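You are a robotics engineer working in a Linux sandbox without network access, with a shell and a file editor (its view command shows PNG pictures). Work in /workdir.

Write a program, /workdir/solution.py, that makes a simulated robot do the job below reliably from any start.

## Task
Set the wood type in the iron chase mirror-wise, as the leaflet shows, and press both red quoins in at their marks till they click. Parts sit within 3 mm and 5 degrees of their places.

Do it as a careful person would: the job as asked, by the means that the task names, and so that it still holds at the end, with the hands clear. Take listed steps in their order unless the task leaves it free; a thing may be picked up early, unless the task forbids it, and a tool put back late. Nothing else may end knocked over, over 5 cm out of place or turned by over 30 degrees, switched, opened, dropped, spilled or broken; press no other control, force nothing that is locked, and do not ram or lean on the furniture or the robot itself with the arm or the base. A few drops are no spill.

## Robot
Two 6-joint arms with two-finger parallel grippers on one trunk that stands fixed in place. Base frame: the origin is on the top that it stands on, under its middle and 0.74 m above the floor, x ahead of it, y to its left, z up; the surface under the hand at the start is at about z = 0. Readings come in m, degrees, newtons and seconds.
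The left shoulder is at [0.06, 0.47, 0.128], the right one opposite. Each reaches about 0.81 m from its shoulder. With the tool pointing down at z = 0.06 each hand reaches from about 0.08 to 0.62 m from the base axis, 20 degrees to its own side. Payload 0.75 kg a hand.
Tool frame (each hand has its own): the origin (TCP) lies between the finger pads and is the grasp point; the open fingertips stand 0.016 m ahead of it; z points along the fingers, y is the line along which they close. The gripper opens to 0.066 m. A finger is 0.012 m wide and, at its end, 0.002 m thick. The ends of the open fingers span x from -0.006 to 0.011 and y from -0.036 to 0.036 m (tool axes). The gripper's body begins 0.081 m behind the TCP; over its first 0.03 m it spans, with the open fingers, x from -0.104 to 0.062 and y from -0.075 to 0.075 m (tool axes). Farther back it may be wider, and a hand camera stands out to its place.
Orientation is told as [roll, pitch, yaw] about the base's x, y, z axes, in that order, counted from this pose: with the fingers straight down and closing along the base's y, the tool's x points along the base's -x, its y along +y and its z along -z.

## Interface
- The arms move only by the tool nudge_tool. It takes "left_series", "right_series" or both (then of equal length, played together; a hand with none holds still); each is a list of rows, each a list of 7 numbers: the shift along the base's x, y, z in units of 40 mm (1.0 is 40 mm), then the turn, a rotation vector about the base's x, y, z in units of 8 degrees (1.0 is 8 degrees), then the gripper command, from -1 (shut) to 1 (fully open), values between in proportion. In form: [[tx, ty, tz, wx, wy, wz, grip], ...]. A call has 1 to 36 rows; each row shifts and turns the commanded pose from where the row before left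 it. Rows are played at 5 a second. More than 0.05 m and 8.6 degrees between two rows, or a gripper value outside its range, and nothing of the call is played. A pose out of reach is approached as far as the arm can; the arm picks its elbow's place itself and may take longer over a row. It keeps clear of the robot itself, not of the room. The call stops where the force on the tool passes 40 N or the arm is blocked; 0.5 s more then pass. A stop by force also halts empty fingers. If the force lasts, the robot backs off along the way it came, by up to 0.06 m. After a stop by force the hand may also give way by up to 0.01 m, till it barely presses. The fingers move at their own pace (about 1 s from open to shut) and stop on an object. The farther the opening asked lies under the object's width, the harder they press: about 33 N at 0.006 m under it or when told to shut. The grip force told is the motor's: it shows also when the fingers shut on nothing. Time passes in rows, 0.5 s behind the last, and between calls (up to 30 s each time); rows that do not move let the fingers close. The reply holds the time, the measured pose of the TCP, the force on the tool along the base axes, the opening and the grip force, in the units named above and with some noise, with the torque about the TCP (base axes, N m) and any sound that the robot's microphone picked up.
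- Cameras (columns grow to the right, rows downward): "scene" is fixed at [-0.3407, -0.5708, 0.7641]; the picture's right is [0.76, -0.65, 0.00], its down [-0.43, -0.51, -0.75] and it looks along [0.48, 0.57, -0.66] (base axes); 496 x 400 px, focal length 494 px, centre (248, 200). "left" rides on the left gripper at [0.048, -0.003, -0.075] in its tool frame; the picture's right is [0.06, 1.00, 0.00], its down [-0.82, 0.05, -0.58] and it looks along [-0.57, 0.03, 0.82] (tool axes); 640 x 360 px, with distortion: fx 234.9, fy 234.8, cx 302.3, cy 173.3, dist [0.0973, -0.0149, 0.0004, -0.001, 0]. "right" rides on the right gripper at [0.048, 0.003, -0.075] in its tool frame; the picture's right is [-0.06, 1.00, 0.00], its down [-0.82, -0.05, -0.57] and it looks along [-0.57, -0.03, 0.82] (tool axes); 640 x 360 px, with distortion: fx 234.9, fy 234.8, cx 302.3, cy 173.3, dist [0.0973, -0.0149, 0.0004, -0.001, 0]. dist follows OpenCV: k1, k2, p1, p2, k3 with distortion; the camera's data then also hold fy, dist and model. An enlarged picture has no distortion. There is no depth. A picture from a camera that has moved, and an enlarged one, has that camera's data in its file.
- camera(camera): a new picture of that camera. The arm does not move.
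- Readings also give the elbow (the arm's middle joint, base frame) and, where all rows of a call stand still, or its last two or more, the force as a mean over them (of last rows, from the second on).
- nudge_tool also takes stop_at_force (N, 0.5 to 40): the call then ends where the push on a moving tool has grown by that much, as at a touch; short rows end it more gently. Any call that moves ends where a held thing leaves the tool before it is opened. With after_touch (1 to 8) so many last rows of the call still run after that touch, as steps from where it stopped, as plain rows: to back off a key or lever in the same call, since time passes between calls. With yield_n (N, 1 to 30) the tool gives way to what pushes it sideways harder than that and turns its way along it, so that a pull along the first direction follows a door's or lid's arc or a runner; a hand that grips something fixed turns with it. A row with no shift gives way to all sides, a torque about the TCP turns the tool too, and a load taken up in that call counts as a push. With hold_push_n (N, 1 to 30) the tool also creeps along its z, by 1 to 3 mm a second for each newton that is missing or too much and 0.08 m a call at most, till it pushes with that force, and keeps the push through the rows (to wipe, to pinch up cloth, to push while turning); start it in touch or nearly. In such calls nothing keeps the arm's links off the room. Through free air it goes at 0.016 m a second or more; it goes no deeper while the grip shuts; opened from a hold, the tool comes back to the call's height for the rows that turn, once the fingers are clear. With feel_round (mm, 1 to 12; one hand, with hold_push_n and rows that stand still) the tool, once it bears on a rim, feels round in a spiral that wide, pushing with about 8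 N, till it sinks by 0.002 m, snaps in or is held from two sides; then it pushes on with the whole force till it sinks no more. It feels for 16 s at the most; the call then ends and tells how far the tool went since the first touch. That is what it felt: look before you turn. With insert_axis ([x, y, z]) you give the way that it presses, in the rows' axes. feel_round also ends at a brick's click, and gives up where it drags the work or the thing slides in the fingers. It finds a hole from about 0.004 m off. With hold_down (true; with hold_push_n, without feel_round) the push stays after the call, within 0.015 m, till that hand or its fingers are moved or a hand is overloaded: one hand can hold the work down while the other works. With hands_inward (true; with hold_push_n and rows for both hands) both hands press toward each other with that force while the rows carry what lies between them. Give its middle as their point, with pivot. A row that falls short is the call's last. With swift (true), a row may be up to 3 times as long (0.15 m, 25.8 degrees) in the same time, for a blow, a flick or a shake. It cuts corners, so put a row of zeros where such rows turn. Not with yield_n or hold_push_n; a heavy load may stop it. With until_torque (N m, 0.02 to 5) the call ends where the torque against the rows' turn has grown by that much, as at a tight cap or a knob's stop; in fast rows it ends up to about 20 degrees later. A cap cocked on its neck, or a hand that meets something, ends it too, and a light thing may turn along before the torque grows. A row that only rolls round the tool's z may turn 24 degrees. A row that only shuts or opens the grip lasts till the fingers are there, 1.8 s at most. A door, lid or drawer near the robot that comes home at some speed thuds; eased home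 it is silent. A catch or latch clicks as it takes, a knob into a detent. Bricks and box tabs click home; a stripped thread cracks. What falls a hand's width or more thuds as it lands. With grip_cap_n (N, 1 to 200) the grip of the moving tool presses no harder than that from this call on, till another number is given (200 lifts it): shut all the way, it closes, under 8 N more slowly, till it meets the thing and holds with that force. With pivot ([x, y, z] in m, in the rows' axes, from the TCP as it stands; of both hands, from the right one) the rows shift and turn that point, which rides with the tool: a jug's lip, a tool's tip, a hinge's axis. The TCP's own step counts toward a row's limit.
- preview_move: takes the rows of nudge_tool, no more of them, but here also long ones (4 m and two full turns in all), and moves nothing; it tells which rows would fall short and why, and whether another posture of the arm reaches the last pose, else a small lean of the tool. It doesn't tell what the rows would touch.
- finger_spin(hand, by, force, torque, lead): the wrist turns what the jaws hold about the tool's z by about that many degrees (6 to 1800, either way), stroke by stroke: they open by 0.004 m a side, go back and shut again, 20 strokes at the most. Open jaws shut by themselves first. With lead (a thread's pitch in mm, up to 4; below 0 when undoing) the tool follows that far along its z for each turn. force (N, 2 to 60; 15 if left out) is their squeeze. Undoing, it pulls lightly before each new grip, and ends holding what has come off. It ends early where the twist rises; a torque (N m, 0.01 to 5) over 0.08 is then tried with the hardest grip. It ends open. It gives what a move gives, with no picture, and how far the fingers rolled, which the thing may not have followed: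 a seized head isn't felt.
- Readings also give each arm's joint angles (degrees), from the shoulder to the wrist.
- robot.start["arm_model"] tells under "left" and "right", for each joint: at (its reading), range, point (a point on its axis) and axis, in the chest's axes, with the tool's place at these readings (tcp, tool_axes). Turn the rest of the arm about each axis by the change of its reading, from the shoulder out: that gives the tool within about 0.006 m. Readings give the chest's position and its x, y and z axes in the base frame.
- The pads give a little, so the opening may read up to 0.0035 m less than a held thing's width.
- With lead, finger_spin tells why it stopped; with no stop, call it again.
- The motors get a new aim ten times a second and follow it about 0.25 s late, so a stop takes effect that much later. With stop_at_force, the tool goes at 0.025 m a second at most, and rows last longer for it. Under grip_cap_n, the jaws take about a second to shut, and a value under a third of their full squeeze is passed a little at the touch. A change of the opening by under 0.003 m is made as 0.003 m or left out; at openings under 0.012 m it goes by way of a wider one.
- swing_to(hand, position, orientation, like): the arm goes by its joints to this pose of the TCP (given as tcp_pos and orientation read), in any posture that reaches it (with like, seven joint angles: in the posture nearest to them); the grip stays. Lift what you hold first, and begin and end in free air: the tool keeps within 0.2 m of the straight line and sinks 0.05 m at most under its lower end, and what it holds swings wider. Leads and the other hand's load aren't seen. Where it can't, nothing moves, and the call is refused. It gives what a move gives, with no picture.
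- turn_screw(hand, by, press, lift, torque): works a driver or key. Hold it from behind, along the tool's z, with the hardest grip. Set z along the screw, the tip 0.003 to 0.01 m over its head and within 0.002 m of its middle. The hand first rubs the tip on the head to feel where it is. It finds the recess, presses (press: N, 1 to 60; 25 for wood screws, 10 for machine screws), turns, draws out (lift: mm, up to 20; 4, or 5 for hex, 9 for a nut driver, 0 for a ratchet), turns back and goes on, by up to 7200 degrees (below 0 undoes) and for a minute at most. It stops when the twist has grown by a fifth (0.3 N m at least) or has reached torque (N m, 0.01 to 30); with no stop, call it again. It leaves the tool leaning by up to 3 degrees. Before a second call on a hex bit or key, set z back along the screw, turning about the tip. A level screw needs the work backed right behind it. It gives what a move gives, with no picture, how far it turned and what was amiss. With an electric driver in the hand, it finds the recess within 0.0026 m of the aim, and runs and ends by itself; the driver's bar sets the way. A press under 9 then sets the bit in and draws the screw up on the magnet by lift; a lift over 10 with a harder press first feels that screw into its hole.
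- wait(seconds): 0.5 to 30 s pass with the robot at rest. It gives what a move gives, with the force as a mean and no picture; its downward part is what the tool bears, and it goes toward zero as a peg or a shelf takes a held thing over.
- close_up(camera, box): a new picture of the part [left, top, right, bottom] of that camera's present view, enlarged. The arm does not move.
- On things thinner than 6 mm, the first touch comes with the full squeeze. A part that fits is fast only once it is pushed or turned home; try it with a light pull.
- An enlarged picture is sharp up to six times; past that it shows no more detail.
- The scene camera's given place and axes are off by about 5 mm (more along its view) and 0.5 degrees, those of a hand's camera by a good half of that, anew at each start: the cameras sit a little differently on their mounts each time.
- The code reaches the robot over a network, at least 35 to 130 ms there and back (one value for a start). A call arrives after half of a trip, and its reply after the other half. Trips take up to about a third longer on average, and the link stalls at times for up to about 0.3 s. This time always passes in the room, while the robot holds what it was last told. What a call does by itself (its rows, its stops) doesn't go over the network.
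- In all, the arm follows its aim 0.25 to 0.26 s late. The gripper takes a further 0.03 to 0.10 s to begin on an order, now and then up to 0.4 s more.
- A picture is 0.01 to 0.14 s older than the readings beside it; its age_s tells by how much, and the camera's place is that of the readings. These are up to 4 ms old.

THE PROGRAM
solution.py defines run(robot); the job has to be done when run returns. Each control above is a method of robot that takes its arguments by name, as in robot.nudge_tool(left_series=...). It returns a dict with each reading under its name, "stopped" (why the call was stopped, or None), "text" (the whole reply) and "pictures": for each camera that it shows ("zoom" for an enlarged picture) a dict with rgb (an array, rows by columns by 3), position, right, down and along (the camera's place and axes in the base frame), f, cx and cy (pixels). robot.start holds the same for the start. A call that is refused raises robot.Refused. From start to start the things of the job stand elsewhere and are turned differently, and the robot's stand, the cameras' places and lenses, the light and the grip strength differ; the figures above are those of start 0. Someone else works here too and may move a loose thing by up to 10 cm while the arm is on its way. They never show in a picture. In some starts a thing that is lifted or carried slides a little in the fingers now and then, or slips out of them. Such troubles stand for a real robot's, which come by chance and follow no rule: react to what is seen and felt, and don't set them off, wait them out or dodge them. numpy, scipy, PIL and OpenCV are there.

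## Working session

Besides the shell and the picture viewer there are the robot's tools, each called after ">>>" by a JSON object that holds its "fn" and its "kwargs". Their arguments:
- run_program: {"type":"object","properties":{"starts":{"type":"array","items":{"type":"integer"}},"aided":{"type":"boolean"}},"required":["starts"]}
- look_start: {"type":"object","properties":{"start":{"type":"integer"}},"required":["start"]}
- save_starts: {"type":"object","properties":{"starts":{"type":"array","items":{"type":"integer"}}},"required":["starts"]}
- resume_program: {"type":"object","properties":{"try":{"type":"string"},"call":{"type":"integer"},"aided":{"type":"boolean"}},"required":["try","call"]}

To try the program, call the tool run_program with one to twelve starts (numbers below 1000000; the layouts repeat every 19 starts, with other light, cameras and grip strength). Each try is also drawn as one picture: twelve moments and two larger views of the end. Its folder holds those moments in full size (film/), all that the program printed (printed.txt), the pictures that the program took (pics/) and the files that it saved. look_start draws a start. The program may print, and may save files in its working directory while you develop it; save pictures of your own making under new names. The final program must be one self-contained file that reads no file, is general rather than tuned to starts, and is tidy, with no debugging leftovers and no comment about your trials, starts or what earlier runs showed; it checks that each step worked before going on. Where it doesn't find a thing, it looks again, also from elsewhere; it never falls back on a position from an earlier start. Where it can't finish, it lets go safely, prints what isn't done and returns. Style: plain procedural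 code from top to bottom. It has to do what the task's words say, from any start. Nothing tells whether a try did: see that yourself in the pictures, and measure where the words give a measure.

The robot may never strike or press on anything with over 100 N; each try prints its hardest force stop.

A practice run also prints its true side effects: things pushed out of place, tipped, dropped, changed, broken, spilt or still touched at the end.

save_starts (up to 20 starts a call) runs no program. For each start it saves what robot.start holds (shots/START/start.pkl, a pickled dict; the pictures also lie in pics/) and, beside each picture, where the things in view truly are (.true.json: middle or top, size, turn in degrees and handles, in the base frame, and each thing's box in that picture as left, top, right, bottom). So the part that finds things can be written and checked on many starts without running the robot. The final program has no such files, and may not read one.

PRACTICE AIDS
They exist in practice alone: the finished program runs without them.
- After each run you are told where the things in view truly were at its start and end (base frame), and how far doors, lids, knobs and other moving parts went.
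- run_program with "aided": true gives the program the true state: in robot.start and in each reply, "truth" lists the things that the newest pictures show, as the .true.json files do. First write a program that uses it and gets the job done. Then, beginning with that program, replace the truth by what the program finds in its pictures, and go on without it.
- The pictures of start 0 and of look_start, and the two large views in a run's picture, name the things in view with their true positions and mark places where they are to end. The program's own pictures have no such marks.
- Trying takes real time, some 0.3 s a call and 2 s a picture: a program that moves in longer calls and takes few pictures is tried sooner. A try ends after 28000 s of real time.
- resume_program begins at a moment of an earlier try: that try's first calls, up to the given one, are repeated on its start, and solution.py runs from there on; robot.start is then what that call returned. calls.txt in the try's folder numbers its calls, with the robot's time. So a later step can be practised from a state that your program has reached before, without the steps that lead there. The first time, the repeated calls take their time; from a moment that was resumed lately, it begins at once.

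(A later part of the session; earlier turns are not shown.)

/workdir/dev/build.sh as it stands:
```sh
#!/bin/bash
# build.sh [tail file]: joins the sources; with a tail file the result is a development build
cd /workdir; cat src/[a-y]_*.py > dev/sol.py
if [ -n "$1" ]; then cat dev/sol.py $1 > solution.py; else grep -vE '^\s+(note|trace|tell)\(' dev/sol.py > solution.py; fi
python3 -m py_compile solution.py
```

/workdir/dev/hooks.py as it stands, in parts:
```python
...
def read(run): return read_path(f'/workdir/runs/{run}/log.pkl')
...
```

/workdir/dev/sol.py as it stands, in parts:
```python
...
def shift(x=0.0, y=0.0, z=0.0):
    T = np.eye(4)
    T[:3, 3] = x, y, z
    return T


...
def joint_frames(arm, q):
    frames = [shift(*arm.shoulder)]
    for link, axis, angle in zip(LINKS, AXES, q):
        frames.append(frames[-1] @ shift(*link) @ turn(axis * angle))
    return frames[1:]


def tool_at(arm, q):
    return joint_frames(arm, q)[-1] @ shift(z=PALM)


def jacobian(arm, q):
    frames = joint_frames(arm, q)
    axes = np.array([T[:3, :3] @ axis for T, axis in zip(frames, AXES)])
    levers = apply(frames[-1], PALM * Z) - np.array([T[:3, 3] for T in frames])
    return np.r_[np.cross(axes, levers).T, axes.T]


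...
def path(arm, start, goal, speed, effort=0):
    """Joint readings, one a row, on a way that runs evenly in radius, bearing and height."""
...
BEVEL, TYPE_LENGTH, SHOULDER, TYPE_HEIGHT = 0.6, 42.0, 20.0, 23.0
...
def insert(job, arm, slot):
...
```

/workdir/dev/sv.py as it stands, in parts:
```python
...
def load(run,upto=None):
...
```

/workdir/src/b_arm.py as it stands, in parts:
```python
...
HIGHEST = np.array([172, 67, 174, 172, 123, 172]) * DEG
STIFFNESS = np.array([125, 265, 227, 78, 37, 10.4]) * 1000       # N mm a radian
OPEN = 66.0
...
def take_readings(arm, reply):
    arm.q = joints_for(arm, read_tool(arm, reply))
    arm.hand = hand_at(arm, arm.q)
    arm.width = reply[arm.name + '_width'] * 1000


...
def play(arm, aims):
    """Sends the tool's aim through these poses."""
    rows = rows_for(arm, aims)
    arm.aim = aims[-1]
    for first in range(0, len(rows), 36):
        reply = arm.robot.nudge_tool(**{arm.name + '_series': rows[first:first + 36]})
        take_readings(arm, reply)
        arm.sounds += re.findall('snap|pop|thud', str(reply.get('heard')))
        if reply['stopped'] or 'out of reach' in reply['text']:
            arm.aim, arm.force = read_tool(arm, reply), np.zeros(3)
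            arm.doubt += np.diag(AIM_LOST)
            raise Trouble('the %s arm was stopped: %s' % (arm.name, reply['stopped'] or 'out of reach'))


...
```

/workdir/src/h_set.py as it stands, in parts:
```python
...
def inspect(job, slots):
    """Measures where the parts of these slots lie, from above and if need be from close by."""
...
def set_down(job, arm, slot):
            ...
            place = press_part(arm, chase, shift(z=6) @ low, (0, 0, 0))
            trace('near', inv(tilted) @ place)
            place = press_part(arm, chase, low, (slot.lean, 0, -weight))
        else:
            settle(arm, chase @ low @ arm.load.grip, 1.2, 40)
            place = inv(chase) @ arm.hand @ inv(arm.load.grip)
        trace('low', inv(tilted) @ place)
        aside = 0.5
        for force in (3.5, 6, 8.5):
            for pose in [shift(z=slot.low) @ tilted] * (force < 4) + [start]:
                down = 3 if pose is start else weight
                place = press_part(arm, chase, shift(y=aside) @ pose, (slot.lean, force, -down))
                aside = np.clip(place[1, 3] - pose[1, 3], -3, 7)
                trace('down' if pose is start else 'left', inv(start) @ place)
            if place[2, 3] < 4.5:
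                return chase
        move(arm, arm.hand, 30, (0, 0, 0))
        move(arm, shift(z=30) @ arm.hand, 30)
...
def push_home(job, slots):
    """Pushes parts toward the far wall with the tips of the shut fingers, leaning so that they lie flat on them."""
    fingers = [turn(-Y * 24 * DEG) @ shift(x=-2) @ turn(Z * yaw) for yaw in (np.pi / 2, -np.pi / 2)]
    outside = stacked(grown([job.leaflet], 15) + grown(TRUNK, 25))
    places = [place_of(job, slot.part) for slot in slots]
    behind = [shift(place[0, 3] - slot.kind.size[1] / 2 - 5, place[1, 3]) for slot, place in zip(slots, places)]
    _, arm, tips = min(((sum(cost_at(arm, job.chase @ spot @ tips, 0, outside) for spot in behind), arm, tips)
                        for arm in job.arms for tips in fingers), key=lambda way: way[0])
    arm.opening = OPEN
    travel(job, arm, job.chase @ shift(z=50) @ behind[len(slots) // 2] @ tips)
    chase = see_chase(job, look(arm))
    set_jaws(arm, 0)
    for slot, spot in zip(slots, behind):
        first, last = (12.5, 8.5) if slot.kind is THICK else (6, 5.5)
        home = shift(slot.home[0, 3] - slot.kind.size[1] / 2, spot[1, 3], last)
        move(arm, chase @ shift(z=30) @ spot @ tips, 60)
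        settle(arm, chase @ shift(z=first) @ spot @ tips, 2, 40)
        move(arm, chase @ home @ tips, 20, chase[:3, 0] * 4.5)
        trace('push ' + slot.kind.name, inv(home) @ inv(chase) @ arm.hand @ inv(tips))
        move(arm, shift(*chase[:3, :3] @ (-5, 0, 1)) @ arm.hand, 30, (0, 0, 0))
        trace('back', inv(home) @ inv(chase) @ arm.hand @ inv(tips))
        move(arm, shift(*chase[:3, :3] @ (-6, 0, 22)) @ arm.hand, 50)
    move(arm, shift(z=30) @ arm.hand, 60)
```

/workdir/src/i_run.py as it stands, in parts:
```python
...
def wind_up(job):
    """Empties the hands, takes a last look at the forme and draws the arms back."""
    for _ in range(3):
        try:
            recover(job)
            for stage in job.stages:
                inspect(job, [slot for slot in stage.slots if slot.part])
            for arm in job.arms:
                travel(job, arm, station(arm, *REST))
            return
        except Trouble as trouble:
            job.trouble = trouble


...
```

```bash
cd /workdir; cat dev/t6.py; cat dev/t4.py; cat dev/dbg.py; ls dev
```

```text
import sys; sys.path.insert(0,'/workdir/dev')
import hooks, pickle
def run(robot):
    robot=hooks.Recorder(robot);out=[]
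    for name,side in (('left',1),('right',-1)):
        arm=new_arm(robot,name,side,[]);arm.opening=0
        for y in (40,-25):
            top=upright(285,y*side,90,0);top=upright(285,y*side,90,np.pi-side*64*DEG)
            move(arm,top);move(arm,shift(z=-45)@top,60)
            def step(tag,d):
                play(arm,[shift(*d)@arm.aim]+[shift(*d)@arm.aim]*3)
                r=robot.last;out.append((name,y,tag,joints_for(arm,arm.aim),arm.q.copy(),np.array(r[name+'_mean force']),np.array(r[name+'_wrist_torque'])))
                return out[-1][5]
            for k in range(40):
                if step('z',(0,0,-3))[2]>17: break
            line=(arm.hand[:3,3]-arm.shoulder)*(1,1,0);line/=np.linalg.norm(line)
            for tag,d in (('t',np.cross(Z,line)*2.5),('r',line*1.2)):
                for s in (1,1,1,1,-1,-1,-1,-1,-1,-1,-1,-1,1,1,1,1): step(tag,d*s)
            move(arm,top,60)
        move(arm,station(arm,*REST))
    pickle.dump(out,open('k.pkl','wb'))


import sys; sys.path.insert(0,'/workdir/dev')
import hooks, dbg
dbg.attach(globals())
"""Development logging: wraps run() and gives note/trace/tell."""
import hooks,numpy as np,cv2,types,pickle,time,os,traceback,builtins
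def save(G,job,path):
    class P(pickle.Pickler):
        def persistent_id(s,o):
            if isinstance(o,(hooks.Recorder,hooks.Replay)): return 'robot'
            if isinstance(o,Exception): return 'view'
            if isinstance(o,types.SimpleNamespace):
                if hasattr(o,'turns'): return o.name
                if hasattr(o,'tones') or hasattr(o,'hit'): return 'view'
    job.n=job.arms[0].robot.n
    with open(path,'wb') as f: P(f).dump((job,[(a.lens.focal,a.lens.centre,a.lens.dist) for a in job.arms]))
def restore(G,path,robot):
    kinds={k.name:k for k in G['KINDS']}
    class U(pickle.Unpickler):
        def persistent_load(s,i): return robot if i=='robot' else None if i=='view' else kinds[i]
    job,lenses=U(open(path,'rb')).load();job.views=[]
    for a,(f,c,d) in zip(job.arms,lenses): a.lens=types.SimpleNamespace(focal=f,centre=c,dist=d,rgb=np.zeros((360,640,3),np.uint8))
    return job
def attach(G,replay=None,resume=None):
    S=types.SimpleNamespace(**G);DEG=G['DEG'];st=types.SimpleNamespace(robot=None,t0=time.time(),f=None,job=None,im=None,key=None)
    def log(*a):
        print('[%d]'%st.robot.n,*a,file=st.f or None,flush=True)
    def six(T): return ' '.join('%.1f'%v for v in G['untwist'](T)/(1,1,1,DEG,DEG,DEG))
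    def note(what,part,found,view,extra=None):
        s='%s %s share %.2f n %d strain %.1f'%(what,found.kind.name if hasattr(found,'kind') else '',found.share,len(found.marks),found.strain)
        if hasattr(found,'lead'): s+=' lead %.0f'%found.lead
        if what=='grip': s+=' | moved '+six(G['inv'](view.hand)@found.pose@view.arm.load.grip)+' | grip '+six(G['inv'](found.pose)@view.hand)+' w %.1f'%view.arm.width
        elif what=='chase': s+=' | '+six(G['inv'](st.job.chase)@found.pose)
        elif extra is not None: s+=' | '+six(extra)
        else: s+=' | '+six(found.pose)
        log('   ',s)
        if st.f:
            os.makedirs('fit',exist_ok=True)
            key=(st.robot.n,id(view));st.im=hooks.draw(S,view,found,im=st.im if st.key==key else None,k=1280/view.rgb.shape[1]*0.625,mask=False);st.key=key
            cv2.imwrite('fit/%04d_%s.jpg'%(st.robot.n,what),st.im[:,:,::-1])
            job=st.job
            others=G['in_the_way'](job,part) if what in('identify','second','place') else G['solids_of'](job.parts) if what=='chase' else []
            pickle.dump(dict(what=what,n=st.robot.n,kind=found.kind.name if hasattr(found,'kind') else '',pose=found.pose,share=found.share,camera=view.camera,hand=view.hand,mount=view.arm.mount,width=view.arm.width,others=others,arm=view.arm.name),st.cases);st.cases.flush()
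    def trace(what,T,arm=None):
        r=st.robot.last;log('   ',what,six(T),*([r.get(arm.name+'_wrist_force'),[l for l in r['text'].split('\n') if 'click' in l or 'sound' in l or 'hear' in l]] if arm else []))
    def tell(part,step):
        log(part.kind.name,six(part.pose),step.arm.name,'cost %.1f'%step.cost,'grip',six(step.grip),'' if step.rest is None else 'via '+six(step.rest.pose),'t %.0f'%(time.time()-st.t0))
    def pr(*a):
        builtins.print('[%d]'%st.robot.n,*a)
        if st.f: log('!!',*a)
    G.update(job_chase=lambda arm: st.job.chase,note=note,trace=trace,tell=tell,print=pr)
    def tinit(s,*a): Exception.__init__(s,*a);pr('Trouble:',*a)
    G['Trouble'].__init__=tinit
    gb=G['get_bearings']
    def get_bearings(job):
        st.job=job;gb(job)
        if st.f: pickle.dump(dict(chase=job.chase,leaflet=job.leaflet,arms={a.name:(a.mount,a.offset) for a in job.arms},parts=[(p.kind.name,p.pose) for p in job.parts],n=st.robot.n),open('bearings.pkl','wb'))
        log('chase',six(job.chase),[np.round(a.offset/DEG,1) for a in job.arms],len(job.sightings))
        log([(p.kind.name.replace('letter ',''),*np.round(p.pose[:2,3]).astype(int).tolist()) for p in job.parts])
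    G['get_bearings']=get_bearings
    ns=G['next_step']
    def next_step(job):
        st.job=job
        if st.f:
            os.makedirs('jobs',exist_ok=True);save(G,job,'jobs/%04d.pkl'%st.robot.n)
        return ns(job)
    G['next_step']=next_step
    run0=G['run']
    def run(robot):
        if replay: st.robot=robot
        else: st.robot=hooks.Recorder(robot);st.f=open('dbg.txt','w');st.cases=open('cases.pkl','wb')
        try:
            if resume:
                job=st.job=restore(G,resume(robot),st.robot);st.robot.n=job.n
                (G.get('after_resume') or G['set_forme'])(job)
            else: run0(st.robot)
            for stage in st.job.stages:
                log('END',' | '.join('%s %s'%(s.kind.name.replace('letter ',''),'-' if s.part is None else ' '.join('%.1f'%v for v in (G['untwist'](G['inv'](s.home)@G['place_of'](st.job,s.part))/(1,1,1,DEG,DEG,DEG))[[1,0,2,5]])) for s in stage.slots))
        except hooks.End as e: pr('cut off',e)
        except Exception:
            traceback.print_exc();log(traceback.format_exc())
    G['run']=run
    return st
__pycache__
an1.py
an2.py
an3.py
an4.py
b5.pkl
b6.pkl
band.py
band2.py
build.sh
bundle.py
bundle2.py
c1.py
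c2.py
c3.py
c4.py
c5.py
c6.py
cases.py
chasefit.py
cov.py
cov2.py
cs.py
d14.py
dbg.py
dn.py
e1.py
f1.pkl
f1.py
f2.pkl
f2.py
f3.py
f4.py
f5.py
f6.py
f7.py
finger.py
finger2.py
fits5.pkl
g1.pkl
g1.py
g2.pkl
g2.py
g3.pkl
g3.py
g4.py
grid.py
hooks.py
j13.pkl
kinfit.py
l1.py
lg.sh
lib0.py
m1.py
masks.pkl
mf.py
mont.py
old13.py
p1.py
p2.py
p3.py
pic.py
rd.py
sol.py
st1.py
st2.py
st3.py
stiff.py
sv.py
t1.py
t2.py
t3.py
t4.py
t5.py
t6.py
vis.py
```

```bash
cd /workdir; cat > dev/st4.py <<'EOF'
import pickle,numpy as np,sys,types
sys.path.insert(0,'dev')
import sol as S
np.set_printoptions(precision=2,suppress=True,linewidth=200)
out=pickle.load(open('runs/022_start0/k.pkl','rb'))
prev=None
for name,y,tag,aim,q,F,M in out:
    arm=types.SimpleNamespace(shoulder=np.array([60,470*(1 if name=='left' else -1),128.]))
    J=S.jacobian(arm,q)
    tau=J.T@np.r_[F,np.array(M)*1000]/1000
    T=S.tool_at(arm,q);A=S.tool_at(arm,aim)
    if name=='left' and y==40: print(name,y,tag,'d',(aim-q)/S.DEG,'tau',tau,'F',F,'pos',T[:3,3])
EOF
python3 dev/st4.py | cut -c1-220
```

```text
left 40 z d [-0.13 -1.26  0.16  0.14 -0.43 -0.18] tau [ 0.02 -0.29 -0.79  0.1  -0.3  -0.  ] F [ 1.38 -2.55  0.75] pos [286.9  34.6  60.1]
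left 40 z d [-0.14 -1.02  0.04  0.16 -0.16 -0.19] tau [-0.09 -1.3  -2.38  0.09 -1.1   0.05] F [ 3.06 -6.03  2.2 ] pos [287.2  34.1  58.6]
left 40 z d [-0.14 -0.94  0.37  0.16 -0.36 -0.2 ] tau [ 0.1  -1.3  -2.05  0.1  -0.84  0.01] F [ 2.74 -4.76  2.4 ] pos [287.7  33.2  57.9]
left 40 z d [-0.14 -0.76  0.34  0.17 -0.41 -0.2 ] tau [ 0.09 -1.41 -1.91  0.13 -0.67  0.01] F [ 2.36 -4.08  2.73] pos [287.6  33.3  56.3]
left 40 z d [-0.1  -0.54  0.14  0.17 -0.34 -0.16] tau [ 0.09 -1.44 -1.72  0.06 -0.51 -0.  ] F [ 1.94 -3.33  2.9 ] pos [287.1  33.6  54.2]
left 40 z d [-0.1  -0.39  0.08  0.18 -0.22 -0.17] tau [-0.01 -1.59 -1.43  0.05 -0.28  0.  ] F [ 1.04 -2.04  3.26] pos [287.2  33.4  52.2]
left 40 z d [-0.12 -0.21  0.13  0.18 -0.26 -0.19] tau [-0.11 -1.64 -1.15  0.01 -0.03 -0.01] F [ 0.28 -1.06  3.57] pos [287.5  33.1  51. ]
left 40 z d [-0.1  -0.13  0.23  0.19 -0.33 -0.17] tau [ 0.   -1.7  -1.37  0.04 -0.12  0.03] F [ 0.96 -1.71  3.73] pos [287.5  32.7  49.1]
left 40 z d [-0.1  -0.16  0.12  0.19 -0.19 -0.17] tau [-0.19 -1.81 -1.46 -0.01 -0.14  0.05] F [ 0.72 -2.    3.92] pos [287.4  32.8  45.3]
left 40 z d [-0.08 -0.13  0.01  0.18 -0.22 -0.15] tau [ 0.11 -1.64 -1.08  0.09 -0.04  0.03] F [ 0.57 -0.5   3.45] pos [287.   33.3  42.1]
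left 40 z d [-0.08 -0.13  0.06  0.19 -0.16 -0.16] tau [ 0.06 -1.72 -1.26  0.05 -0.07 -0.  ] F [ 0.78 -1.23  3.71] pos [287.2  32.9  39.3]
left 40 z d [-0.08 -0.08  0.01  0.19 -0.16 -0.16] tau [-0.03 -1.85 -1.38  0.05 -0.08  0.01] F [ 0.76 -1.53  4.01] pos [287.1  33.1  36.5]
left 40 z d [-0.07 -0.07  0.04  0.19 -0.2  -0.14] tau [-0.02 -1.78 -1.41  0.02 -0.13 -0.01] F [ 0.85 -1.76  3.82] pos [287.   33.   33.7]
left 40 z d [-0.05 -0.11  0.19  0.19 -0.31 -0.13] tau [-0.02 -1.85 -1.42  0.06 -0.13  0.02] F [ 0.84 -1.61  3.9 ] pos [287.1  32.6  31.1]
left 40 z d [-0.04  0.02  0.33  0.19 -0.58 -0.12] tau [-0.21 -5.69 -3.57  0.   -0.08  0.05] F [ 0.55 -1.76 11.89] pos [287.   32.5  29.9]
left 40 z d [-0.04  0.33  0.41  0.19 -0.87 -0.12] tau [-0.28 -7.78 -4.55 -0.03  0.15  0.04] F [ 0.12 -1.3  16.51] pos [287.   32.5  29.9]
left 40 z d [-0.05  0.66  0.46  0.19 -1.14 -0.13] tau [-0.27 -9.3  -5.13 -0.06  0.37  0.02] F [-0.36 -0.41 19.89] pos [287.   32.6  29.9]
left 40 t d [ 0.21  0.65  0.45  0.3  -1.13  0.08] tau [-0.49 -8.75 -4.23 -0.18  0.8  -0.03] F [-1.9   1.35 19.18] pos [287.   32.6  29.8]
left 40 t d [ 0.44  0.66  0.44  0.4  -1.13  0.07] tau [-1.13 -8.15 -3.68 -0.4   0.96 -0.01] F [-3.36  1.45 18.11] pos [287.1  32.7  29.8]
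left 40 t d [ 0.64  0.66  0.42  0.62 -1.13  0.07] tau [-1.68 -7.76 -2.97 -0.63  1.28 -0.02] F [-5.31  2.73 17.54] pos [287.2  32.8  29.8]
left 40 t d [ 0.84  0.75  0.27  0.84 -0.98  0.08] tau [-2.16 -7.38 -2.25 -0.84  1.59 -0.02] F [-7.14  4.14 16.95] pos [287.2  32.9  29.8]
left 40 t d [ 0.55  0.74  0.29  0.85 -0.98 -0.22] tau [-1.82 -7.83 -2.98 -0.72  1.3   0.01] F [-5.55  2.74 17.7 ] pos [287.2  32.9  29.8]
left 40 t d [ 0.26  0.71  0.33  0.86 -1.   -0.51] tau [-1.18 -7.93 -3.34 -0.56  1.09  0.02] F [-3.8   2.27 17.74] pos [287.2  32.8  29.8]
left 40 t d [ 0.01  0.71  0.36  0.75 -1.02 -0.51] tau [-0.89 -8.16 -3.65 -0.4   0.99  0.04] F [-2.9   1.89 18.15] pos [287.2  32.7  29.9]
left 40 t d [-0.14  0.71  0.37  0.42 -1.01 -0.42] tau [ 0.2  -7.81 -3.08  0.    1.19 -0.  ] F [-1.78  4.3  17.52] pos [287.1  32.6  29.9]
left 40 t d [-0.34  0.7   0.37  0.21 -1.01 -0.42] tau [ 0.69 -8.04 -3.36  0.24  1.09  0.02] F [-0.58  4.26 17.89] pos [287.   32.5  29.9]
left 40 t d [-0.53  0.7   0.37 -0.02 -1.   -0.32] tau [ 1.05 -7.87 -3.26  0.4   1.    0.05] F [ 0.01  4.81 17.33] pos [286.9  32.4  29.9]
left 40 t d [-0.72  0.7   0.37 -0.23 -1.   -0.33] tau [ 1.65 -7.2  -2.4   0.63  1.43  0.03] F [ 0.29  6.83 16.47] pos [286.8  32.3  29.9]
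left 40 t d [-0.97  0.69  0.39 -0.34 -1.   -0.33] tau [ 2.32 -7.27 -2.34  0.85  1.43 -0.01] F [ 1.17  7.91 16.49] pos [286.8  32.2  29.9]
left 40 t d [-0.64  0.7   0.37 -0.46 -1.    0.06] tau [ 2.02 -7.02 -1.74  0.78  1.69 -0.04] F [-0.33  9.36 16.1 ] pos [286.8  32.3  29.9]
left 40 t d [-0.35  0.7   0.38 -0.47 -1.    0.25] tau [ 1.09 -7.02 -2.13  0.54  1.52  0.01] F [-1.09  6.92 16.15] pos [286.8  32.3  29.9]
left 40 t d [-0.14  0.71  0.36 -0.25 -0.99  0.26] tau [ 0.64 -6.82 -1.73  0.37  1.67  0.  ] F [-2.49  7.63 15.77] pos [286.8  32.4  29.9]
left 40 t d [ 0.09  0.72  0.35 -0.15 -0.99  0.35] tau [ 0.31 -6.81 -1.48  0.17  1.8  -0.04] F [-3.64  8.23 15.8 ] pos [286.9  32.5  29.9]
left 40 r d [ 0.05  0.93 -0.04 -0.03 -0.82  0.16] tau [ 0.19 -5.69  0.53  0.15  2.71  0.  ] F [-6.35 13.07 14.23] pos [286.9  32.5  29.9]
left 40 r d [ 0.05  1.09 -0.31 -0.03 -0.8   0.17] tau [ 0.02 -5.19  1.95  0.06  3.57 -0.02] F [-8.69 16.74 14.04] pos [286.9  32.5  29.9]
left 40 r d [ 0.04  1.16 -0.47 -0.04 -0.92  0.16] tau [-0.02 -5.17  2.72  0.1   4.18  0.  ] F [-10.04  19.25  14.64] pos [287.   32.5  29.8]
left 40 r d [ 0.05  1.26 -0.64 -0.04 -1.04  0.16] tau [-0.19 -5.86  2.98  0.04  4.72  0.04] F [-11.39  21.27  16.63] pos [287.   32.5  29.8]
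left 40 r d [ 0.05  1.02 -0.21 -0.04 -1.23  0.17] tau [-0.19 -6.52  1.23 -0.03  3.68  0.  ] F [-9.03 16.57 16.96] pos [287.   32.4  29.8]
left 40 r d [ 0.05  0.8   0.18 -0.04 -1.41  0.17] tau [ 0.03 -8.35 -1.81  0.07  2.45  0.02] F [-4.74  9.34 19.92] pos [287.   32.4  29.8]
left 40 r d [ 0.05  0.65  0.46 -0.04 -1.43  0.17] tau [-0.04 -9.93 -4.47  0.05  1.21  0.02] F [-1.63  3.07 22.07] pos [287.   32.4  29.8]
left 40 r d [ 0.01  0.49  0.73  0.07 -1.45  0.08] tau [ 0.05 -9.46 -4.96  0.07  0.59  0.  ] F [-0.24  0.67 20.45] pos [287.   32.4  29.8]
left 40 r d [ 0.05  0.5   0.74 -0.03 -1.16  0.16] tau [-0.18 -9.14 -5.39 -0.02  0.08 -0.02] F [ 0.29 -1.45 19.22] pos [286.9  32.5  29.9]
left 40 r d [ 0.05  0.41  0.9  -0.03 -1.03  0.16] tau [ 0.04 -9.24 -5.99  0.05 -0.38 -0.01] F [ 1.61 -2.98 18.94] pos [286.9  32.5  29.9]
left 40 r d [ 0.05  0.4   0.9  -0.02 -0.73  0.16] tau [-0.17 -9.5  -6.77 -0.05 -0.88 -0.02] F [ 2.27 -5.21 18.95] pos [286.8  32.6  29.9]
left 40 r d [ 0.05  0.38  0.95 -0.01 -0.46  0.15] tau [ 0.11 -8.96 -7.66  0.06 -1.83  0.01] F [ 4.81 -8.73 16.83] pos [286.8  32.6  30. ]
left 40 r d [ 0.04  0.61  0.54 -0.01 -0.28  0.15] tau [-0.14 -7.26 -5.29 -0.01 -0.81  0.01] F [ 1.89 -4.22 14.29] pos [286.8  32.7  30. ]
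left 40 r d [ 0.    0.83  0.16  0.1  -0.11  0.06] tau [-0.07 -6.77 -3.27  0.01  0.34 -0.02] F [-1.24  2.   14.21] pos [286.8  32.7  30. ]
left 40 r d [ 0.    0.92 -0.    0.1  -0.25  0.06] tau [-0.12 -4.54  0.23 -0.    1.91  0.03] F [-5.27  9.76 10.98] pos [286.8  32.7  30. ]
left 40 r d [ 0.    0.98 -0.13  0.09 -0.38  0.06] tau [-0.22 -5.09  0.73 -0.02  2.57  0.02] F [-6.84 12.29 12.83] pos [286.9  32.6  29.9]
```

```bash
cd /workdir; cat > dev/st4.py <<'EOF'
import pickle,numpy as np,sys,types
sys.path.insert(0,'dev')
import sol as S
np.set_printoptions(precision=2,suppress=True,linewidth=200)
out=pickle.load(open('runs/022_start0/k.pkl','rb'))
for key in [('left',40),('left',-25),('right',40),('right',-25)]:
    rows=[o for o in out if o[:2]==key]
    rows=rows[-35:]
    arm=types.SimpleNamespace(shoulder=np.array([60,470*(1 if key[0]=='left' else -1),128.]))
    q0=rows[0][4];fr=S.joint_frames(arm,q0);R=fr[0][:3,:3]
    print(key,'q',q0/S.DEG)
    for name,y,tag,aim,q,F,M in rows if key==('left',-25) else []:
        print(tag,'d',(aim-q)/S.DEG,'dq',(q-q0)/S.DEG,'F',F@R,'M',np.array(M)@R)
    D=np.array([(o[3]-o[4])/S.DEG for o in rows]);W=np.array([np.r_[o[5]@R,np.array(o[6])@R] for o in rows])
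    A,*_=np.linalg.lstsq(np.c_[D,np.ones(len(D))],W,rcond=None)
    print(A.T);print('res',(np.c_[D,np.ones(len(D))]@A-W).std(0))
EOF
python3 dev/st4.py | cut -c1-220
```

```text
('left', 40) q [-62.48  32.75  80.5   -0.26  65.35   1.63]
[[ 11.94  -7.83  16.06 -10.65   5.31 -15.54   1.11]
 [ -4.73   0.5    0.35  -1.01  -0.11   0.89  -0.53]
 [  6.26   4.41   5.35  -5.85  -5.17  -7.17   7.97]
 [ -0.04  -0.09  -0.07  -0.01  -0.01   0.22   0.11]
 [  0.52  -0.27   0.27  -0.42  -0.34  -0.72   0.11]
 [ -0.14   0.05   0.04   0.16  -0.01   0.22  -0.08]]
res [1.49 0.27 0.92 0.02 0.08 0.02]
('left', -25) q [-65.6   44.77  58.57  -0.06  75.16  -1.59]
z d [-0.04 -0.5   0.65  0.07 -0.89 -0.07] dq [0. 0. 0. 0. 0. 0.] F [3.52 0.13 9.39] M [ 0.02  0.31 -0.02]
z d [-0.04 -0.32  0.91  0.07 -1.33 -0.07] dq [0. 0. 0. 0. 0. 0.] F [ 3.56  0.32 13.27] M [ 0.01  0.43 -0.03]
z d [-0.04 -0.05  0.99  0.07 -1.58 -0.06] dq [-0.   -0.09  0.16  0.   -0.18 -0.  ] F [ 4.86 -0.13 17.87] M [ 0.03  0.53 -0.01]
t d [ 0.18 -0.03  0.94  0.17 -1.56  0.03] dq [ 0.04 -0.11  0.21 -0.1  -0.2   0.17] F [-1.7  -1.36 15.65] M [0.08 0.38 0.02]
t d [ 0.4  -0.03  0.95  0.27 -1.56  0.12] dq [ 0.09 -0.1   0.19 -0.21 -0.19  0.34] F [-3.87 -1.98 15.05] M [0.04 0.33 0.03]
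t d [ 0.57 -0.02  0.9   0.47 -1.52  0.15] dq [ 0.18 -0.11  0.23 -0.43 -0.23  0.59] F [-2.71 -2.95 16.28] M [0.07 0.4  0.03]
t d [ 0.79  0.01  0.84  0.57 -1.49  0.14] dq [ 0.22 -0.13  0.27 -0.54 -0.25  0.86] F [-4.13 -3.77 15.89] M [0.08 0.34 0.03]
t d [ 0.53  0.07  0.74  0.58 -1.35 -0.12] dq [ 0.21 -0.2   0.39 -0.53 -0.4   0.86] F [ 4.29 -2.86 18.53] M [-0.03  0.49 -0.04]
t d [ 0.27  0.06  0.75  0.59 -1.35 -0.39] dq [ 0.21 -0.2   0.39 -0.53 -0.4   0.86] F [ 3.87 -1.94 18.65] M [-0.08  0.45 -0.03]
t d [ 0.05  0.04  0.81  0.48 -1.39 -0.28] dq [ 0.17 -0.18  0.34 -0.42 -0.37  0.48] F [ 0.45 -0.43 16.7 ] M [-0.09  0.45 -0.03]
t d [-0.12  0.11  0.68  0.28 -1.23 -0.3 ] dq [ 0.08 -0.25  0.47 -0.2  -0.53  0.24] F [ 0.3   0.24 16.51] M [-0.07  0.44 -0.02]
t d [-0.34  0.12  0.66  0.18 -1.22 -0.39] dq [ 0.03 -0.26  0.49 -0.1  -0.53  0.06] F [ 0.06  0.88 16.24] M [-0.02  0.44  0.  ]
t d [-0.52  0.1   0.71 -0.02 -1.25 -0.42] dq [-0.05 -0.23  0.44  0.12 -0.5  -0.18] F [ 0.17  1.9  15.79] M [-0.08  0.42 -0.01]
t d [-0.73  0.17  0.56 -0.13 -1.08 -0.4 ] dq [-0.1  -0.3   0.57  0.23 -0.66 -0.46] F [ 5.5   2.97 18.02] M [-0.02  0.46 -0.04]
t d [-0.91  0.17  0.59 -0.34 -1.12 -0.22] dq [-0.19 -0.29  0.52  0.45 -0.62 -0.91] F [ 1.44  4.51 16.17] M [-0.04  0.41 -0.03]
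t d [-0.65  0.18  0.56 -0.35 -1.09  0.04] dq [-0.19 -0.3   0.57  0.45 -0.65 -0.91] F [ 3.82  2.97 16.88] M [0.03 0.45 0.02]
t d [-0.38  0.17  0.57 -0.36 -1.1   0.31] dq [-0.19 -0.3   0.57  0.45 -0.65 -0.91] F [ 2.59  2.03 16.5 ] M [0.12 0.42 0.02]
t d [-0.17  0.19  0.53 -0.25 -1.07  0.2 ] dq [-0.14 -0.33  0.62  0.34 -0.68 -0.53] F [-7.96  0.84 13.45] M [0.15 0.02 0.03]
t d [ 0.01  0.21  0.5  -0.05 -1.05  0.12] dq [-0.05 -0.35  0.66  0.12 -0.71 -0.18] F [-8.84  0.32 13.15] M [0.07 0.07 0.02]
r d [ 0.01  0.5  -0.05 -0.05 -0.8   0.12] dq [-0.05 -0.35  0.66  0.12 -0.71 -0.18] F [-17.67  -0.22  10.72] M [ 0.11 -0.15 -0.01]
r d [-0.    0.53 -0.1  -0.04 -1.07  0.1 ] dq [-0.04 -0.08  0.16  0.11 -0.17 -0.17] F [-22.43  -0.21  11.31] M [ 0.08 -0.09 -0.01]
r d [-0.02  0.57 -0.16 -0.03 -1.16  0.09] dq [-0.03  0.17 -0.34  0.11  0.17 -0.15] F [-24.62   0.09  12.28] M [ 0.07 -0.02 -0.02]
r d [-0.01  0.65 -0.34 -0.03 -1.05  0.09] dq [-0.03  0.4  -0.73  0.11  0.33 -0.16] F [-24.56   0.02  12.06] M [ 0.08 -0.06  0.01]
r d [-0.01  0.32  0.26 -0.03 -1.33  0.1 ] dq [-0.04  0.42 -0.77  0.11  0.35 -0.16] F [-16.79  -0.51  13.32] M [0.09 0.05 0.01]
r d [-0.01  0.03  0.82 -0.03 -1.6   0.1 ] dq [-0.04  0.42 -0.77  0.11  0.35 -0.16] F [-1.51 -0.26 16.7 ] M [0.06 0.53 0.03]
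r d [-0.01 -0.18  1.21 -0.04 -1.68  0.1 ] dq [-0.04  0.33 -0.6   0.11  0.17 -0.16] F [ 4.38  0.05 18.08] M [0.08 0.48 0.  ]
r d [-0.03 -0.01  0.88  0.05 -1.01  0.05] dq [-0.01 -0.13  0.28  0.02 -0.75 -0.12] F [ 8.89  0.17 17.16] M [0.07 0.4  0.03]
r d [-0.03 -0.12  1.11  0.05 -0.93  0.05] dq [-0.01 -0.31  0.59  0.03 -1.08 -0.12] F [11.38  0.33 15.92] M [ 0.09  0.37 -0.01]
r d [-0.02 -0.13  1.1   0.04 -0.62  0.06] dq [-0.02 -0.59  1.13  0.04 -1.64 -0.13] F [12.95 -0.37 15.86] M [0.06 0.32 0.01]
r d [-0.02 -0.24  1.31  0.03 -0.52  0.07] dq [-0.02 -0.76  1.45  0.04 -1.99 -0.13] F [15.42  0.12 15.38] M [-0.    0.24 -0.01]
r d [-0.01 -0.24  1.32  0.02 -0.22  0.08] dq [-0.03 -1.04  1.97  0.05 -2.53 -0.14] F [19.16  0.13 14.63] M [ 0.04  0.37 -0.01]
r d [-0.01  0.04  0.79  0.02  0.02  0.08] dq [-0.03 -1.04  1.97  0.05 -2.53 -0.14] F [ 9.33 -0.27 11.04] M [0.07 0.12 0.03]
r d [-0.02  0.35  0.22  0.02  0.29  0.07] dq [-0.03 -1.07  2.01  0.05 -2.55 -0.14] F [-5.34  0.08  6.24] M [ 0.07 -0.32  0.03]
r d [-0.03  0.18  0.52  0.04 -0.35  0.06] dq [-0.02 -0.61  1.17  0.04 -1.66 -0.12] F [-11.92   0.01   7.88] M [ 0.06 -0.23  0.  ]
r d [-0.03  0.47 -0.02  0.04 -0.1   0.06] dq [-0.02 -0.61  1.17  0.04 -1.66 -0.12] F [-11.78   0.15   7.97] M [ 0.01 -0.24 -0.04]
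[[-22.97  -7.16  19.93  24.32   5.49  13.12 -10.4 ]
 [ -5.74  -0.47  -0.23   1.08   0.03   1.86  -0.03]
 [ -7.19   7.85   7.78   8.01  -4.01   3.95   3.71]
 [  0.16   0.03   0.01  -0.26  -0.01   0.09   0.05]
 [ -0.8   -0.17   0.26   0.92  -0.27   0.51  -0.27]
 [  0.01   0.04   0.03  -0.02  -0.     0.07  -0.03]]
res [3.21 0.2  1.25 0.02 0.09 0.02]
('right', 40) q [62.32 32.84 81.12 -0.07 64.64 -1.44]
[[ 3.64 -0.7  19.44 -7.2   6.68 -4.18 -1.57]
 [-5.25 -0.83 -0.64 -0.86  0.01  1.08  0.78]
 [ 1.11  8.88  6.63 -3.35 -4.36 -1.6   6.49]
 [ 0.08  0.06  0.01 -0.26  0.01  0.08 -0.09]
 [ 0.99  0.07  0.49 -1.1  -0.27 -0.97 -0.  ]
 [-0.18 -0.05 -0.03  0.17 -0.01  0.24  0.05]]
res [1.98 0.25 0.84 0.03 0.09 0.02]
('right', -25) q [65.61 45.   58.99 -0.04 74.41  1.52]
[[-10.02  -2.51  23.66  11.21   4.93  15.12  -3.14]
 [ -4.79  -0.15  -0.16  -0.9    0.08   1.04   0.26]
 [ -4.34   6.63   8.14   5.38  -4.03   6.66   7.82]
 [  0.27   0.01   0.01  -0.38  -0.01  -0.11  -0.04]
 [  0.06  -0.1    0.37   0.04  -0.35   0.12  -0.  ]
 [ -0.01   0.08   0.04   0.02  -0.01   0.08  -0.04]]
res [2.87 0.19 0.88 0.02 0.1  0.02]
```

```bash
cd /workdir; cat > dev/st4.py <<'EOF'
import pickle,numpy as np,sys,types
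sys.path.insert(0,'dev')
import sol as S
np.set_printoptions(precision=2,suppress=True,linewidth=200)
out=pickle.load(open('runs/022_start0/k.pkl','rb'))
for lam in (0,0.02,0.05,0.1,0.2,0.5):
  A=[];b=[]
  for key in [('left',40),('left',-25),('right',40),('right',-25)]:
    rows=[o for o in out if o[:2]==key][-35:]
    arm=types.SimpleNamespace(shoulder=np.array([60,470*(1 if key[0]=='left' else -1),128.]))
    a=[];f=[]
    for name,y,tag,aim,q,F,M in rows:
        J=S.jacobian(arm,q);J[:3]/=1000
        R=S.joint_frames(arm,q)[0][:3,:3]
        Jw=np.r_[J[:3],lam*J[3:]]
        G=np.linalg.solve(Jw@Jw.T+np.diag([0,0,0,1e-2,1e-2,1e-2]),Jw)[:3]
        a.append(-R.T@G*(aim-q));f.append(F@R)
    a=np.array(a);f=np.array(f)
    A.append((a-a.mean(0)).reshape(-1,6));b.append((f-f.mean(0)).ravel())
  A=np.concatenate(A)[:,:5];b=np.concatenate(b)
  K,*_=np.linalg.lstsq(A,b,rcond=None);print(lam,K,(A@K-b).reshape(-1,3).std(0))
EOF
python3 dev/st4.py | cut -c1-220
```

```text
0 [133.97 -62.71 599.9  150.59 153.37] [3.35 0.26 2.06]
0.02 [134.45 -57.89 589.33 147.04 155.86] [3.35 0.26 2.03]
0.05 [135.6  -35.54 540.72 140.3  168.93] [3.34 0.26 1.91]
0.1 [134.37  17.9  426.25 156.86 210.9 ] [3.31 0.26 1.67]
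0.2 [129.    68.2  267.48 272.88 157.38] [3.94 0.26 1.53]
0.5 [142.77  65.45 181.64 456.14 -17.65] [3.75 0.35 2.49]
```

```bash
cd /workdir; python3 - <<'EOF'
import pickle,glob
for s in range(19):
    try: d=pickle.load(open('shots/%d/start.pkl'%s,'rb'))
    except Exception as e: print(s,e); continue
    print(s,d['left_tcp_pos'],d['left_orientation'],d['right_tcp_pos'],d['right_orientation'])
EOF
cat dev/lg.sh; dev/lg.sh 021_start7 470 530 200
```

```text
0 [0.4106, 0.3536, 0.2174] [0.3, 0.5, 0.0] [0.396, -0.4699, 0.2047] [-0.1, 0.5, 0.2]
1 [0.2921, 0.2007, 0.2972] [0.5, 0.5, 0.0] [0.3529, -0.0268, 0.2145] [-0.6, 0.4, 0.1]
2 [0.3121, 0.1675, 0.2835] [0.5, 0.4, -0.1] [0.332, -0.1233, 0.2532] [-0.5, 0.4, 0.1]
3 [0.3001, 0.1891, 0.2746] [0.5, 0.3, 0.1] [0.3446, -0.0818, 0.215] [-0.7, 0.5, 0.1]
4 [0.3409, 0.3822, 0.2664] [0.3, 0.4, -0.1] [0.3508, -0.0495, 0.2144] [-0.8, 0.5, 0.1]
5 [0.2823, 0.3096, 0.3472] [0.2, 0.4, 0.0] [0.2897, 0.009, 0.2146] [-0.7, 0.3, 0.1]
6 [0.3222, 0.148, 0.2672] [0.6, 0.5, -0.1] [0.332, -0.1234, 0.216] [-0.6, 0.5, 0.0]
7 [0.3335, 0.1215, 0.2491] [0.5, 0.3, 0.0] [0.3404, -0.097, 0.2158] [-0.5, 0.5, 0.2]
8 [0.2918, 0.2009, 0.3121] [0.5, 0.4, -0.1] [0.3361, -0.1122, 0.2472] [-0.6, 0.5, 0.1]
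9 [0.3284, 0.1336, 0.2161] [0.6, 0.4, 0.0] [0.3307, -0.1269, 0.2158] [-0.7, 0.4, 0.0]
10 [0.3302, 0.1295, 0.2717] [0.6, 0.5, 0.0] [0.34, -0.0993, 0.2159] [-0.5, 0.4, 0.2]
11 [0.2898, 0.0076, 0.2149] [0.7, 0.4, -0.1] [0.3343, -0.2514, 0.2537] [-0.4, 0.5, 0.1]
12 [0.3273, 0.1364, 0.216] [0.6, 0.5, 0.0] [0.3252, -0.1408, 0.2163] [-0.7, 0.4, 0.0]
13 [0.3997, 0.3197, 0.2168] [0.3, 0.6, -0.1] [0.3413, -0.0944, 0.236] [-0.7, 0.5, 0.2]
14 [0.2921, 0.2012, 0.2926] [0.5, 0.4, 0.0] [0.3501, -0.0528, 0.2144] [-0.7, 0.5, 0.1]
15 [0.3498, 0.0563, 0.2145] [0.7, 0.5, -0.1] [0.2932, -0.199, 0.2667] [-0.4, 0.3, 0.1]
16 [0.3414, 0.439, 0.3149] [0.2, 0.5, -0.1] [0.3958, -0.4701, 0.2049] [-0.2, 0.5, 0.2]
17 [0.4014, 0.3928, 0.2487] [0.2, 0.6, -0.1] [0.2897, -0.0186, 0.2382] [-0.7, 0.3, 0.0]
18 [0.3294, 0.1316, 0.246] [0.6, 0.4, 0.0] [0.3291, -0.1303, 0.2156] [-0.6, 0.5, 0.0]
#!/bin/bash
# lg.sh run from to
awk -v a=$2 -v b=$3 '{n=substr($1,2,length($1)-2)+0; if(n>=a&&n<=b) print}' /workdir/runs/$1/dbg.txt | sed 's/     / /; s/letter //; s/share //; s/strain/st/' | cut -c1-${4:-135}
[471] low 3.8 -0.2 2.3 -0.1 -0.0 0.1
[472] left -2.2 1.6 4.2 0.4 0.3 0.2
[473] down -1.6 1.1 0.5 0.3 0.1 0.1
[478] chase  0.73 n 346 st 0.4 | -1.2 0.1 -0.9 0.0 -0.0 0.1
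[479] place R 0.79 n 406 st 2.5 | -17.4 -43.8 0.2 0.1 -0.2 -89.8
[481] P 146.7 373.5 0.2 -0.4 0.2 16.2 left cost 8.0 grip 0.0 0.0 11.5 21.4 -21.4 88.1 via 138.3 21.1 0.0 0.0 0.0 38.3 t 1076
[485] identify P 0.87 n 289 st 0.4 | 146.0 372.3 0.9 -0.1 0.1 16.1
[487] second P 0.88 n 289 st 0.3 | 146.0 372.3 0.3 -0.1 0.1 16.1
[492] grip P 0.88 n 242 st 9.2 | moved -4.0 -0.2 -1.1 -1.2 30.0 0.5 | grip -0.1 1.6 15.8 45.4 -43.4 81.7 w 27.0
[492] !! Trouble: a place is out of the reach of the left arm
[495] grip P 0.88 n 243 st 1.4 | moved -0.4 0.0 -1.3 0.4 0.1 -0.3 | grip -0.1 0.8 16.9 45.1 -43.8 81.7 w 26.7
[500] Traceback (most recent call last):
```

View /workdir/runs/021_start7/fit/0492_grip.jpg

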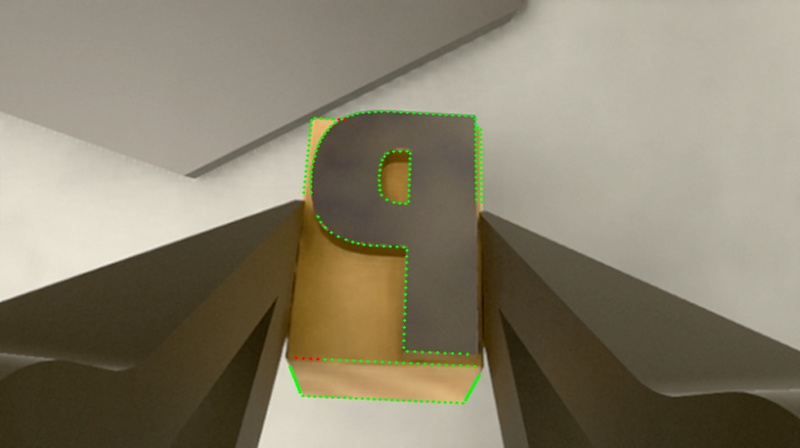

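```bash
cd /workdir; cp -r src src_v3; python3 - <<'EOF'
import re
def sub(f,a,b):
    s=open(f).read(); assert s.count(a)==1,(f,a,s.count(a)); open(f,'w').write(s.replace(a,b))
sub('src/b_arm.py','[125, 265, 227, 78, 37, 10.4]','[150, 265, 227, 78, 140, 10.4]')
sub('src/b_arm.py',"""        reply = arm.robot.nudge_tool(**{arm.name + '_series': rows[first:first + 36]})
        take_readings(arm, reply)
        arm.sounds += re.findall('snap|pop|thud', str(reply.get('heard')))""","""        reply = arm.robot.nudge_tool(**{arm.name + '_series': rows[first:first + 36]})
        take_readings(arm, reply)
        arm.sounds += re.findall('snap|pop', str(reply.get('heard')))""")
sub('src/h_set.py','for force in (3.5, 6, 8.5):','for force in (4.5, 7, 10):')
sub('src/h_set.py','[shift(z=slot.low) @ tilted] * (force < 4)','[shift(z=slot.low) @ tilted] * (force < 5)')
sub('src/h_set.py','chase[:3, 0] * 4.5)','chase[:3, 0] * 5.5)')
sub('src/i_run.py',"inspect(job, [slot for slot in stage.slots if slot.part])","inspect(job, [slot for slot in stage.slots if slot.part and slot.kind.size[1] == TYPE_LENGTH])")
EOF
dev/build.sh dev/t4.py; cat dev/hooks.py | head -70; cat dev/dn.py
```

```text
import pickle, numpy as np, cv2, time
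np.set_printoptions(precision=2,suppress=True,linewidth=200)
def pack(r):
    d=dict(r)
    d['pictures']={c:{a:(cv2.imencode('.png',b)[1] if a=='rgb' else b) for a,b in p.items()} for c,p in r.get('pictures',{}).items()}
    return d
def unpack(r):
    d=dict(r)
    d['pictures']={c:{a:(cv2.imdecode(b,1) if a=='rgb' else b) for a,b in p.items()} for c,p in r.get('pictures',{}).items()}
    return d
LIMIT=[1400,9000]
class Recorder:
    def __init__(s,robot):
        s.robot=robot;s.start=robot.start;s.Refused=robot.Refused;s.f=open('log.pkl','wb');s.n=0;s.last=robot.start;s.t0=time.time()
        pickle.dump(('start',{},pack(robot.start)),s.f)
    def __getattr__(s,name):
        if name.startswith('__'): raise AttributeError(name)
        def call(**k):
            if s.n>LIMIT[0] or time.time()-s.t0>LIMIT[1]: raise End('limit')
            r=getattr(s.robot,name)(**k);s.n+=1;s.last=r;pickle.dump((name,k,pack(r)),s.f);s.f.flush();return r
        return call
def read(run): return read_path(f'/workdir/runs/{run}/log.pkl')
def read_path(p):
    out=[]
    with open(p,'rb') as f:
        while True:
            try: out.append(pickle.load(f))
            except Exception: return out
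class End(BaseException): pass
class Replay:
    class Refused(Exception): pass
    def __init__(s,run,strict=False):
        s.L=read(run);s.n=0;s.start=s.last=unpack(s.L[0][2]);s.strict=strict
    def __getattr__(s,name):
        if name.startswith('__'): raise AttributeError(name)
        def call(**k):
            s.n+=1
            if s.n>=len(s.L): raise End('log over')
            if s.L[s.n][0]!=name: raise End(f'diverged at {s.n}: {name} / {s.L[s.n][0]}')
            s.last=unpack(s.L[s.n][2]);return s.last
        return call
def montage(ims,path='/workdir/view/a.png',n=3,size=(640,360),labels=None):
    ims=[cv2.resize(i,size,interpolation=cv2.INTER_AREA) if size else i.copy() for i in ims]
    for k,i in enumerate(ims): cv2.putText(i,str(labels[k] if labels else k),(4,16),0,0.5,(0,255,0),1,cv2.LINE_AA)
    while len(ims)%n: ims.append(ims[0]*0)
    cv2.imwrite(path,np.vstack([np.hstack(ims[i:i+n]) for i in range(0,len(ims),n)])[:,:,::-1])
def draw(S,view,found,im=None,k=1,mask=True):
    if im is None:
        im=((view.rgb/255.)**0.7*255).astype(np.uint8)
        if mask:
            cs,_=cv2.findContours(view.covered.astype(np.uint8),cv2.RETR_LIST,cv2.CHAIN_APPROX_NONE);cv2.drawContours(im,cs,-1,(0,120,255),1)
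        im=cv2.resize(im,None,fx=k,fy=k,interpolation=cv2.INTER_CUBIC)
    if found is None or not len(found.marks): return im
    uv=S.project(view,S.apply(S.inv(view.camera)@found.pose,found.marks[:,0]))
    for i,p in enumerate(uv):
        c=(0,255,255) if not hasattr(found,'hit') else (0,255,0) if found.hit[i]>0.4 else (255,0,0)
        cv2.circle(im,tuple(np.round(((p+.5)*k-.5)*8).astype(int).tolist()),7,c,-1,cv2.LINE_AA,3)
    return im
import sys,re
for run in sys.argv[1:]:
    out=[];cur=None
    for l in open(f'/workdir/runs/{run}/dbg.txt'):
        w=l.replace('letter ','').replace(' spacer','').replace(' reglet','').split()
        if len(w)>2 and w[1]=='down': cur=(cur or '')+' (%s %s %s)'%tuple(w[2:5])
        elif len(w)>2 and w[1]=='place' and cur: out.append('%s%s>%s,%s'%(w[2],cur,w[-6],w[-5]));cur=None
    print(run,' | '.join(out))
```

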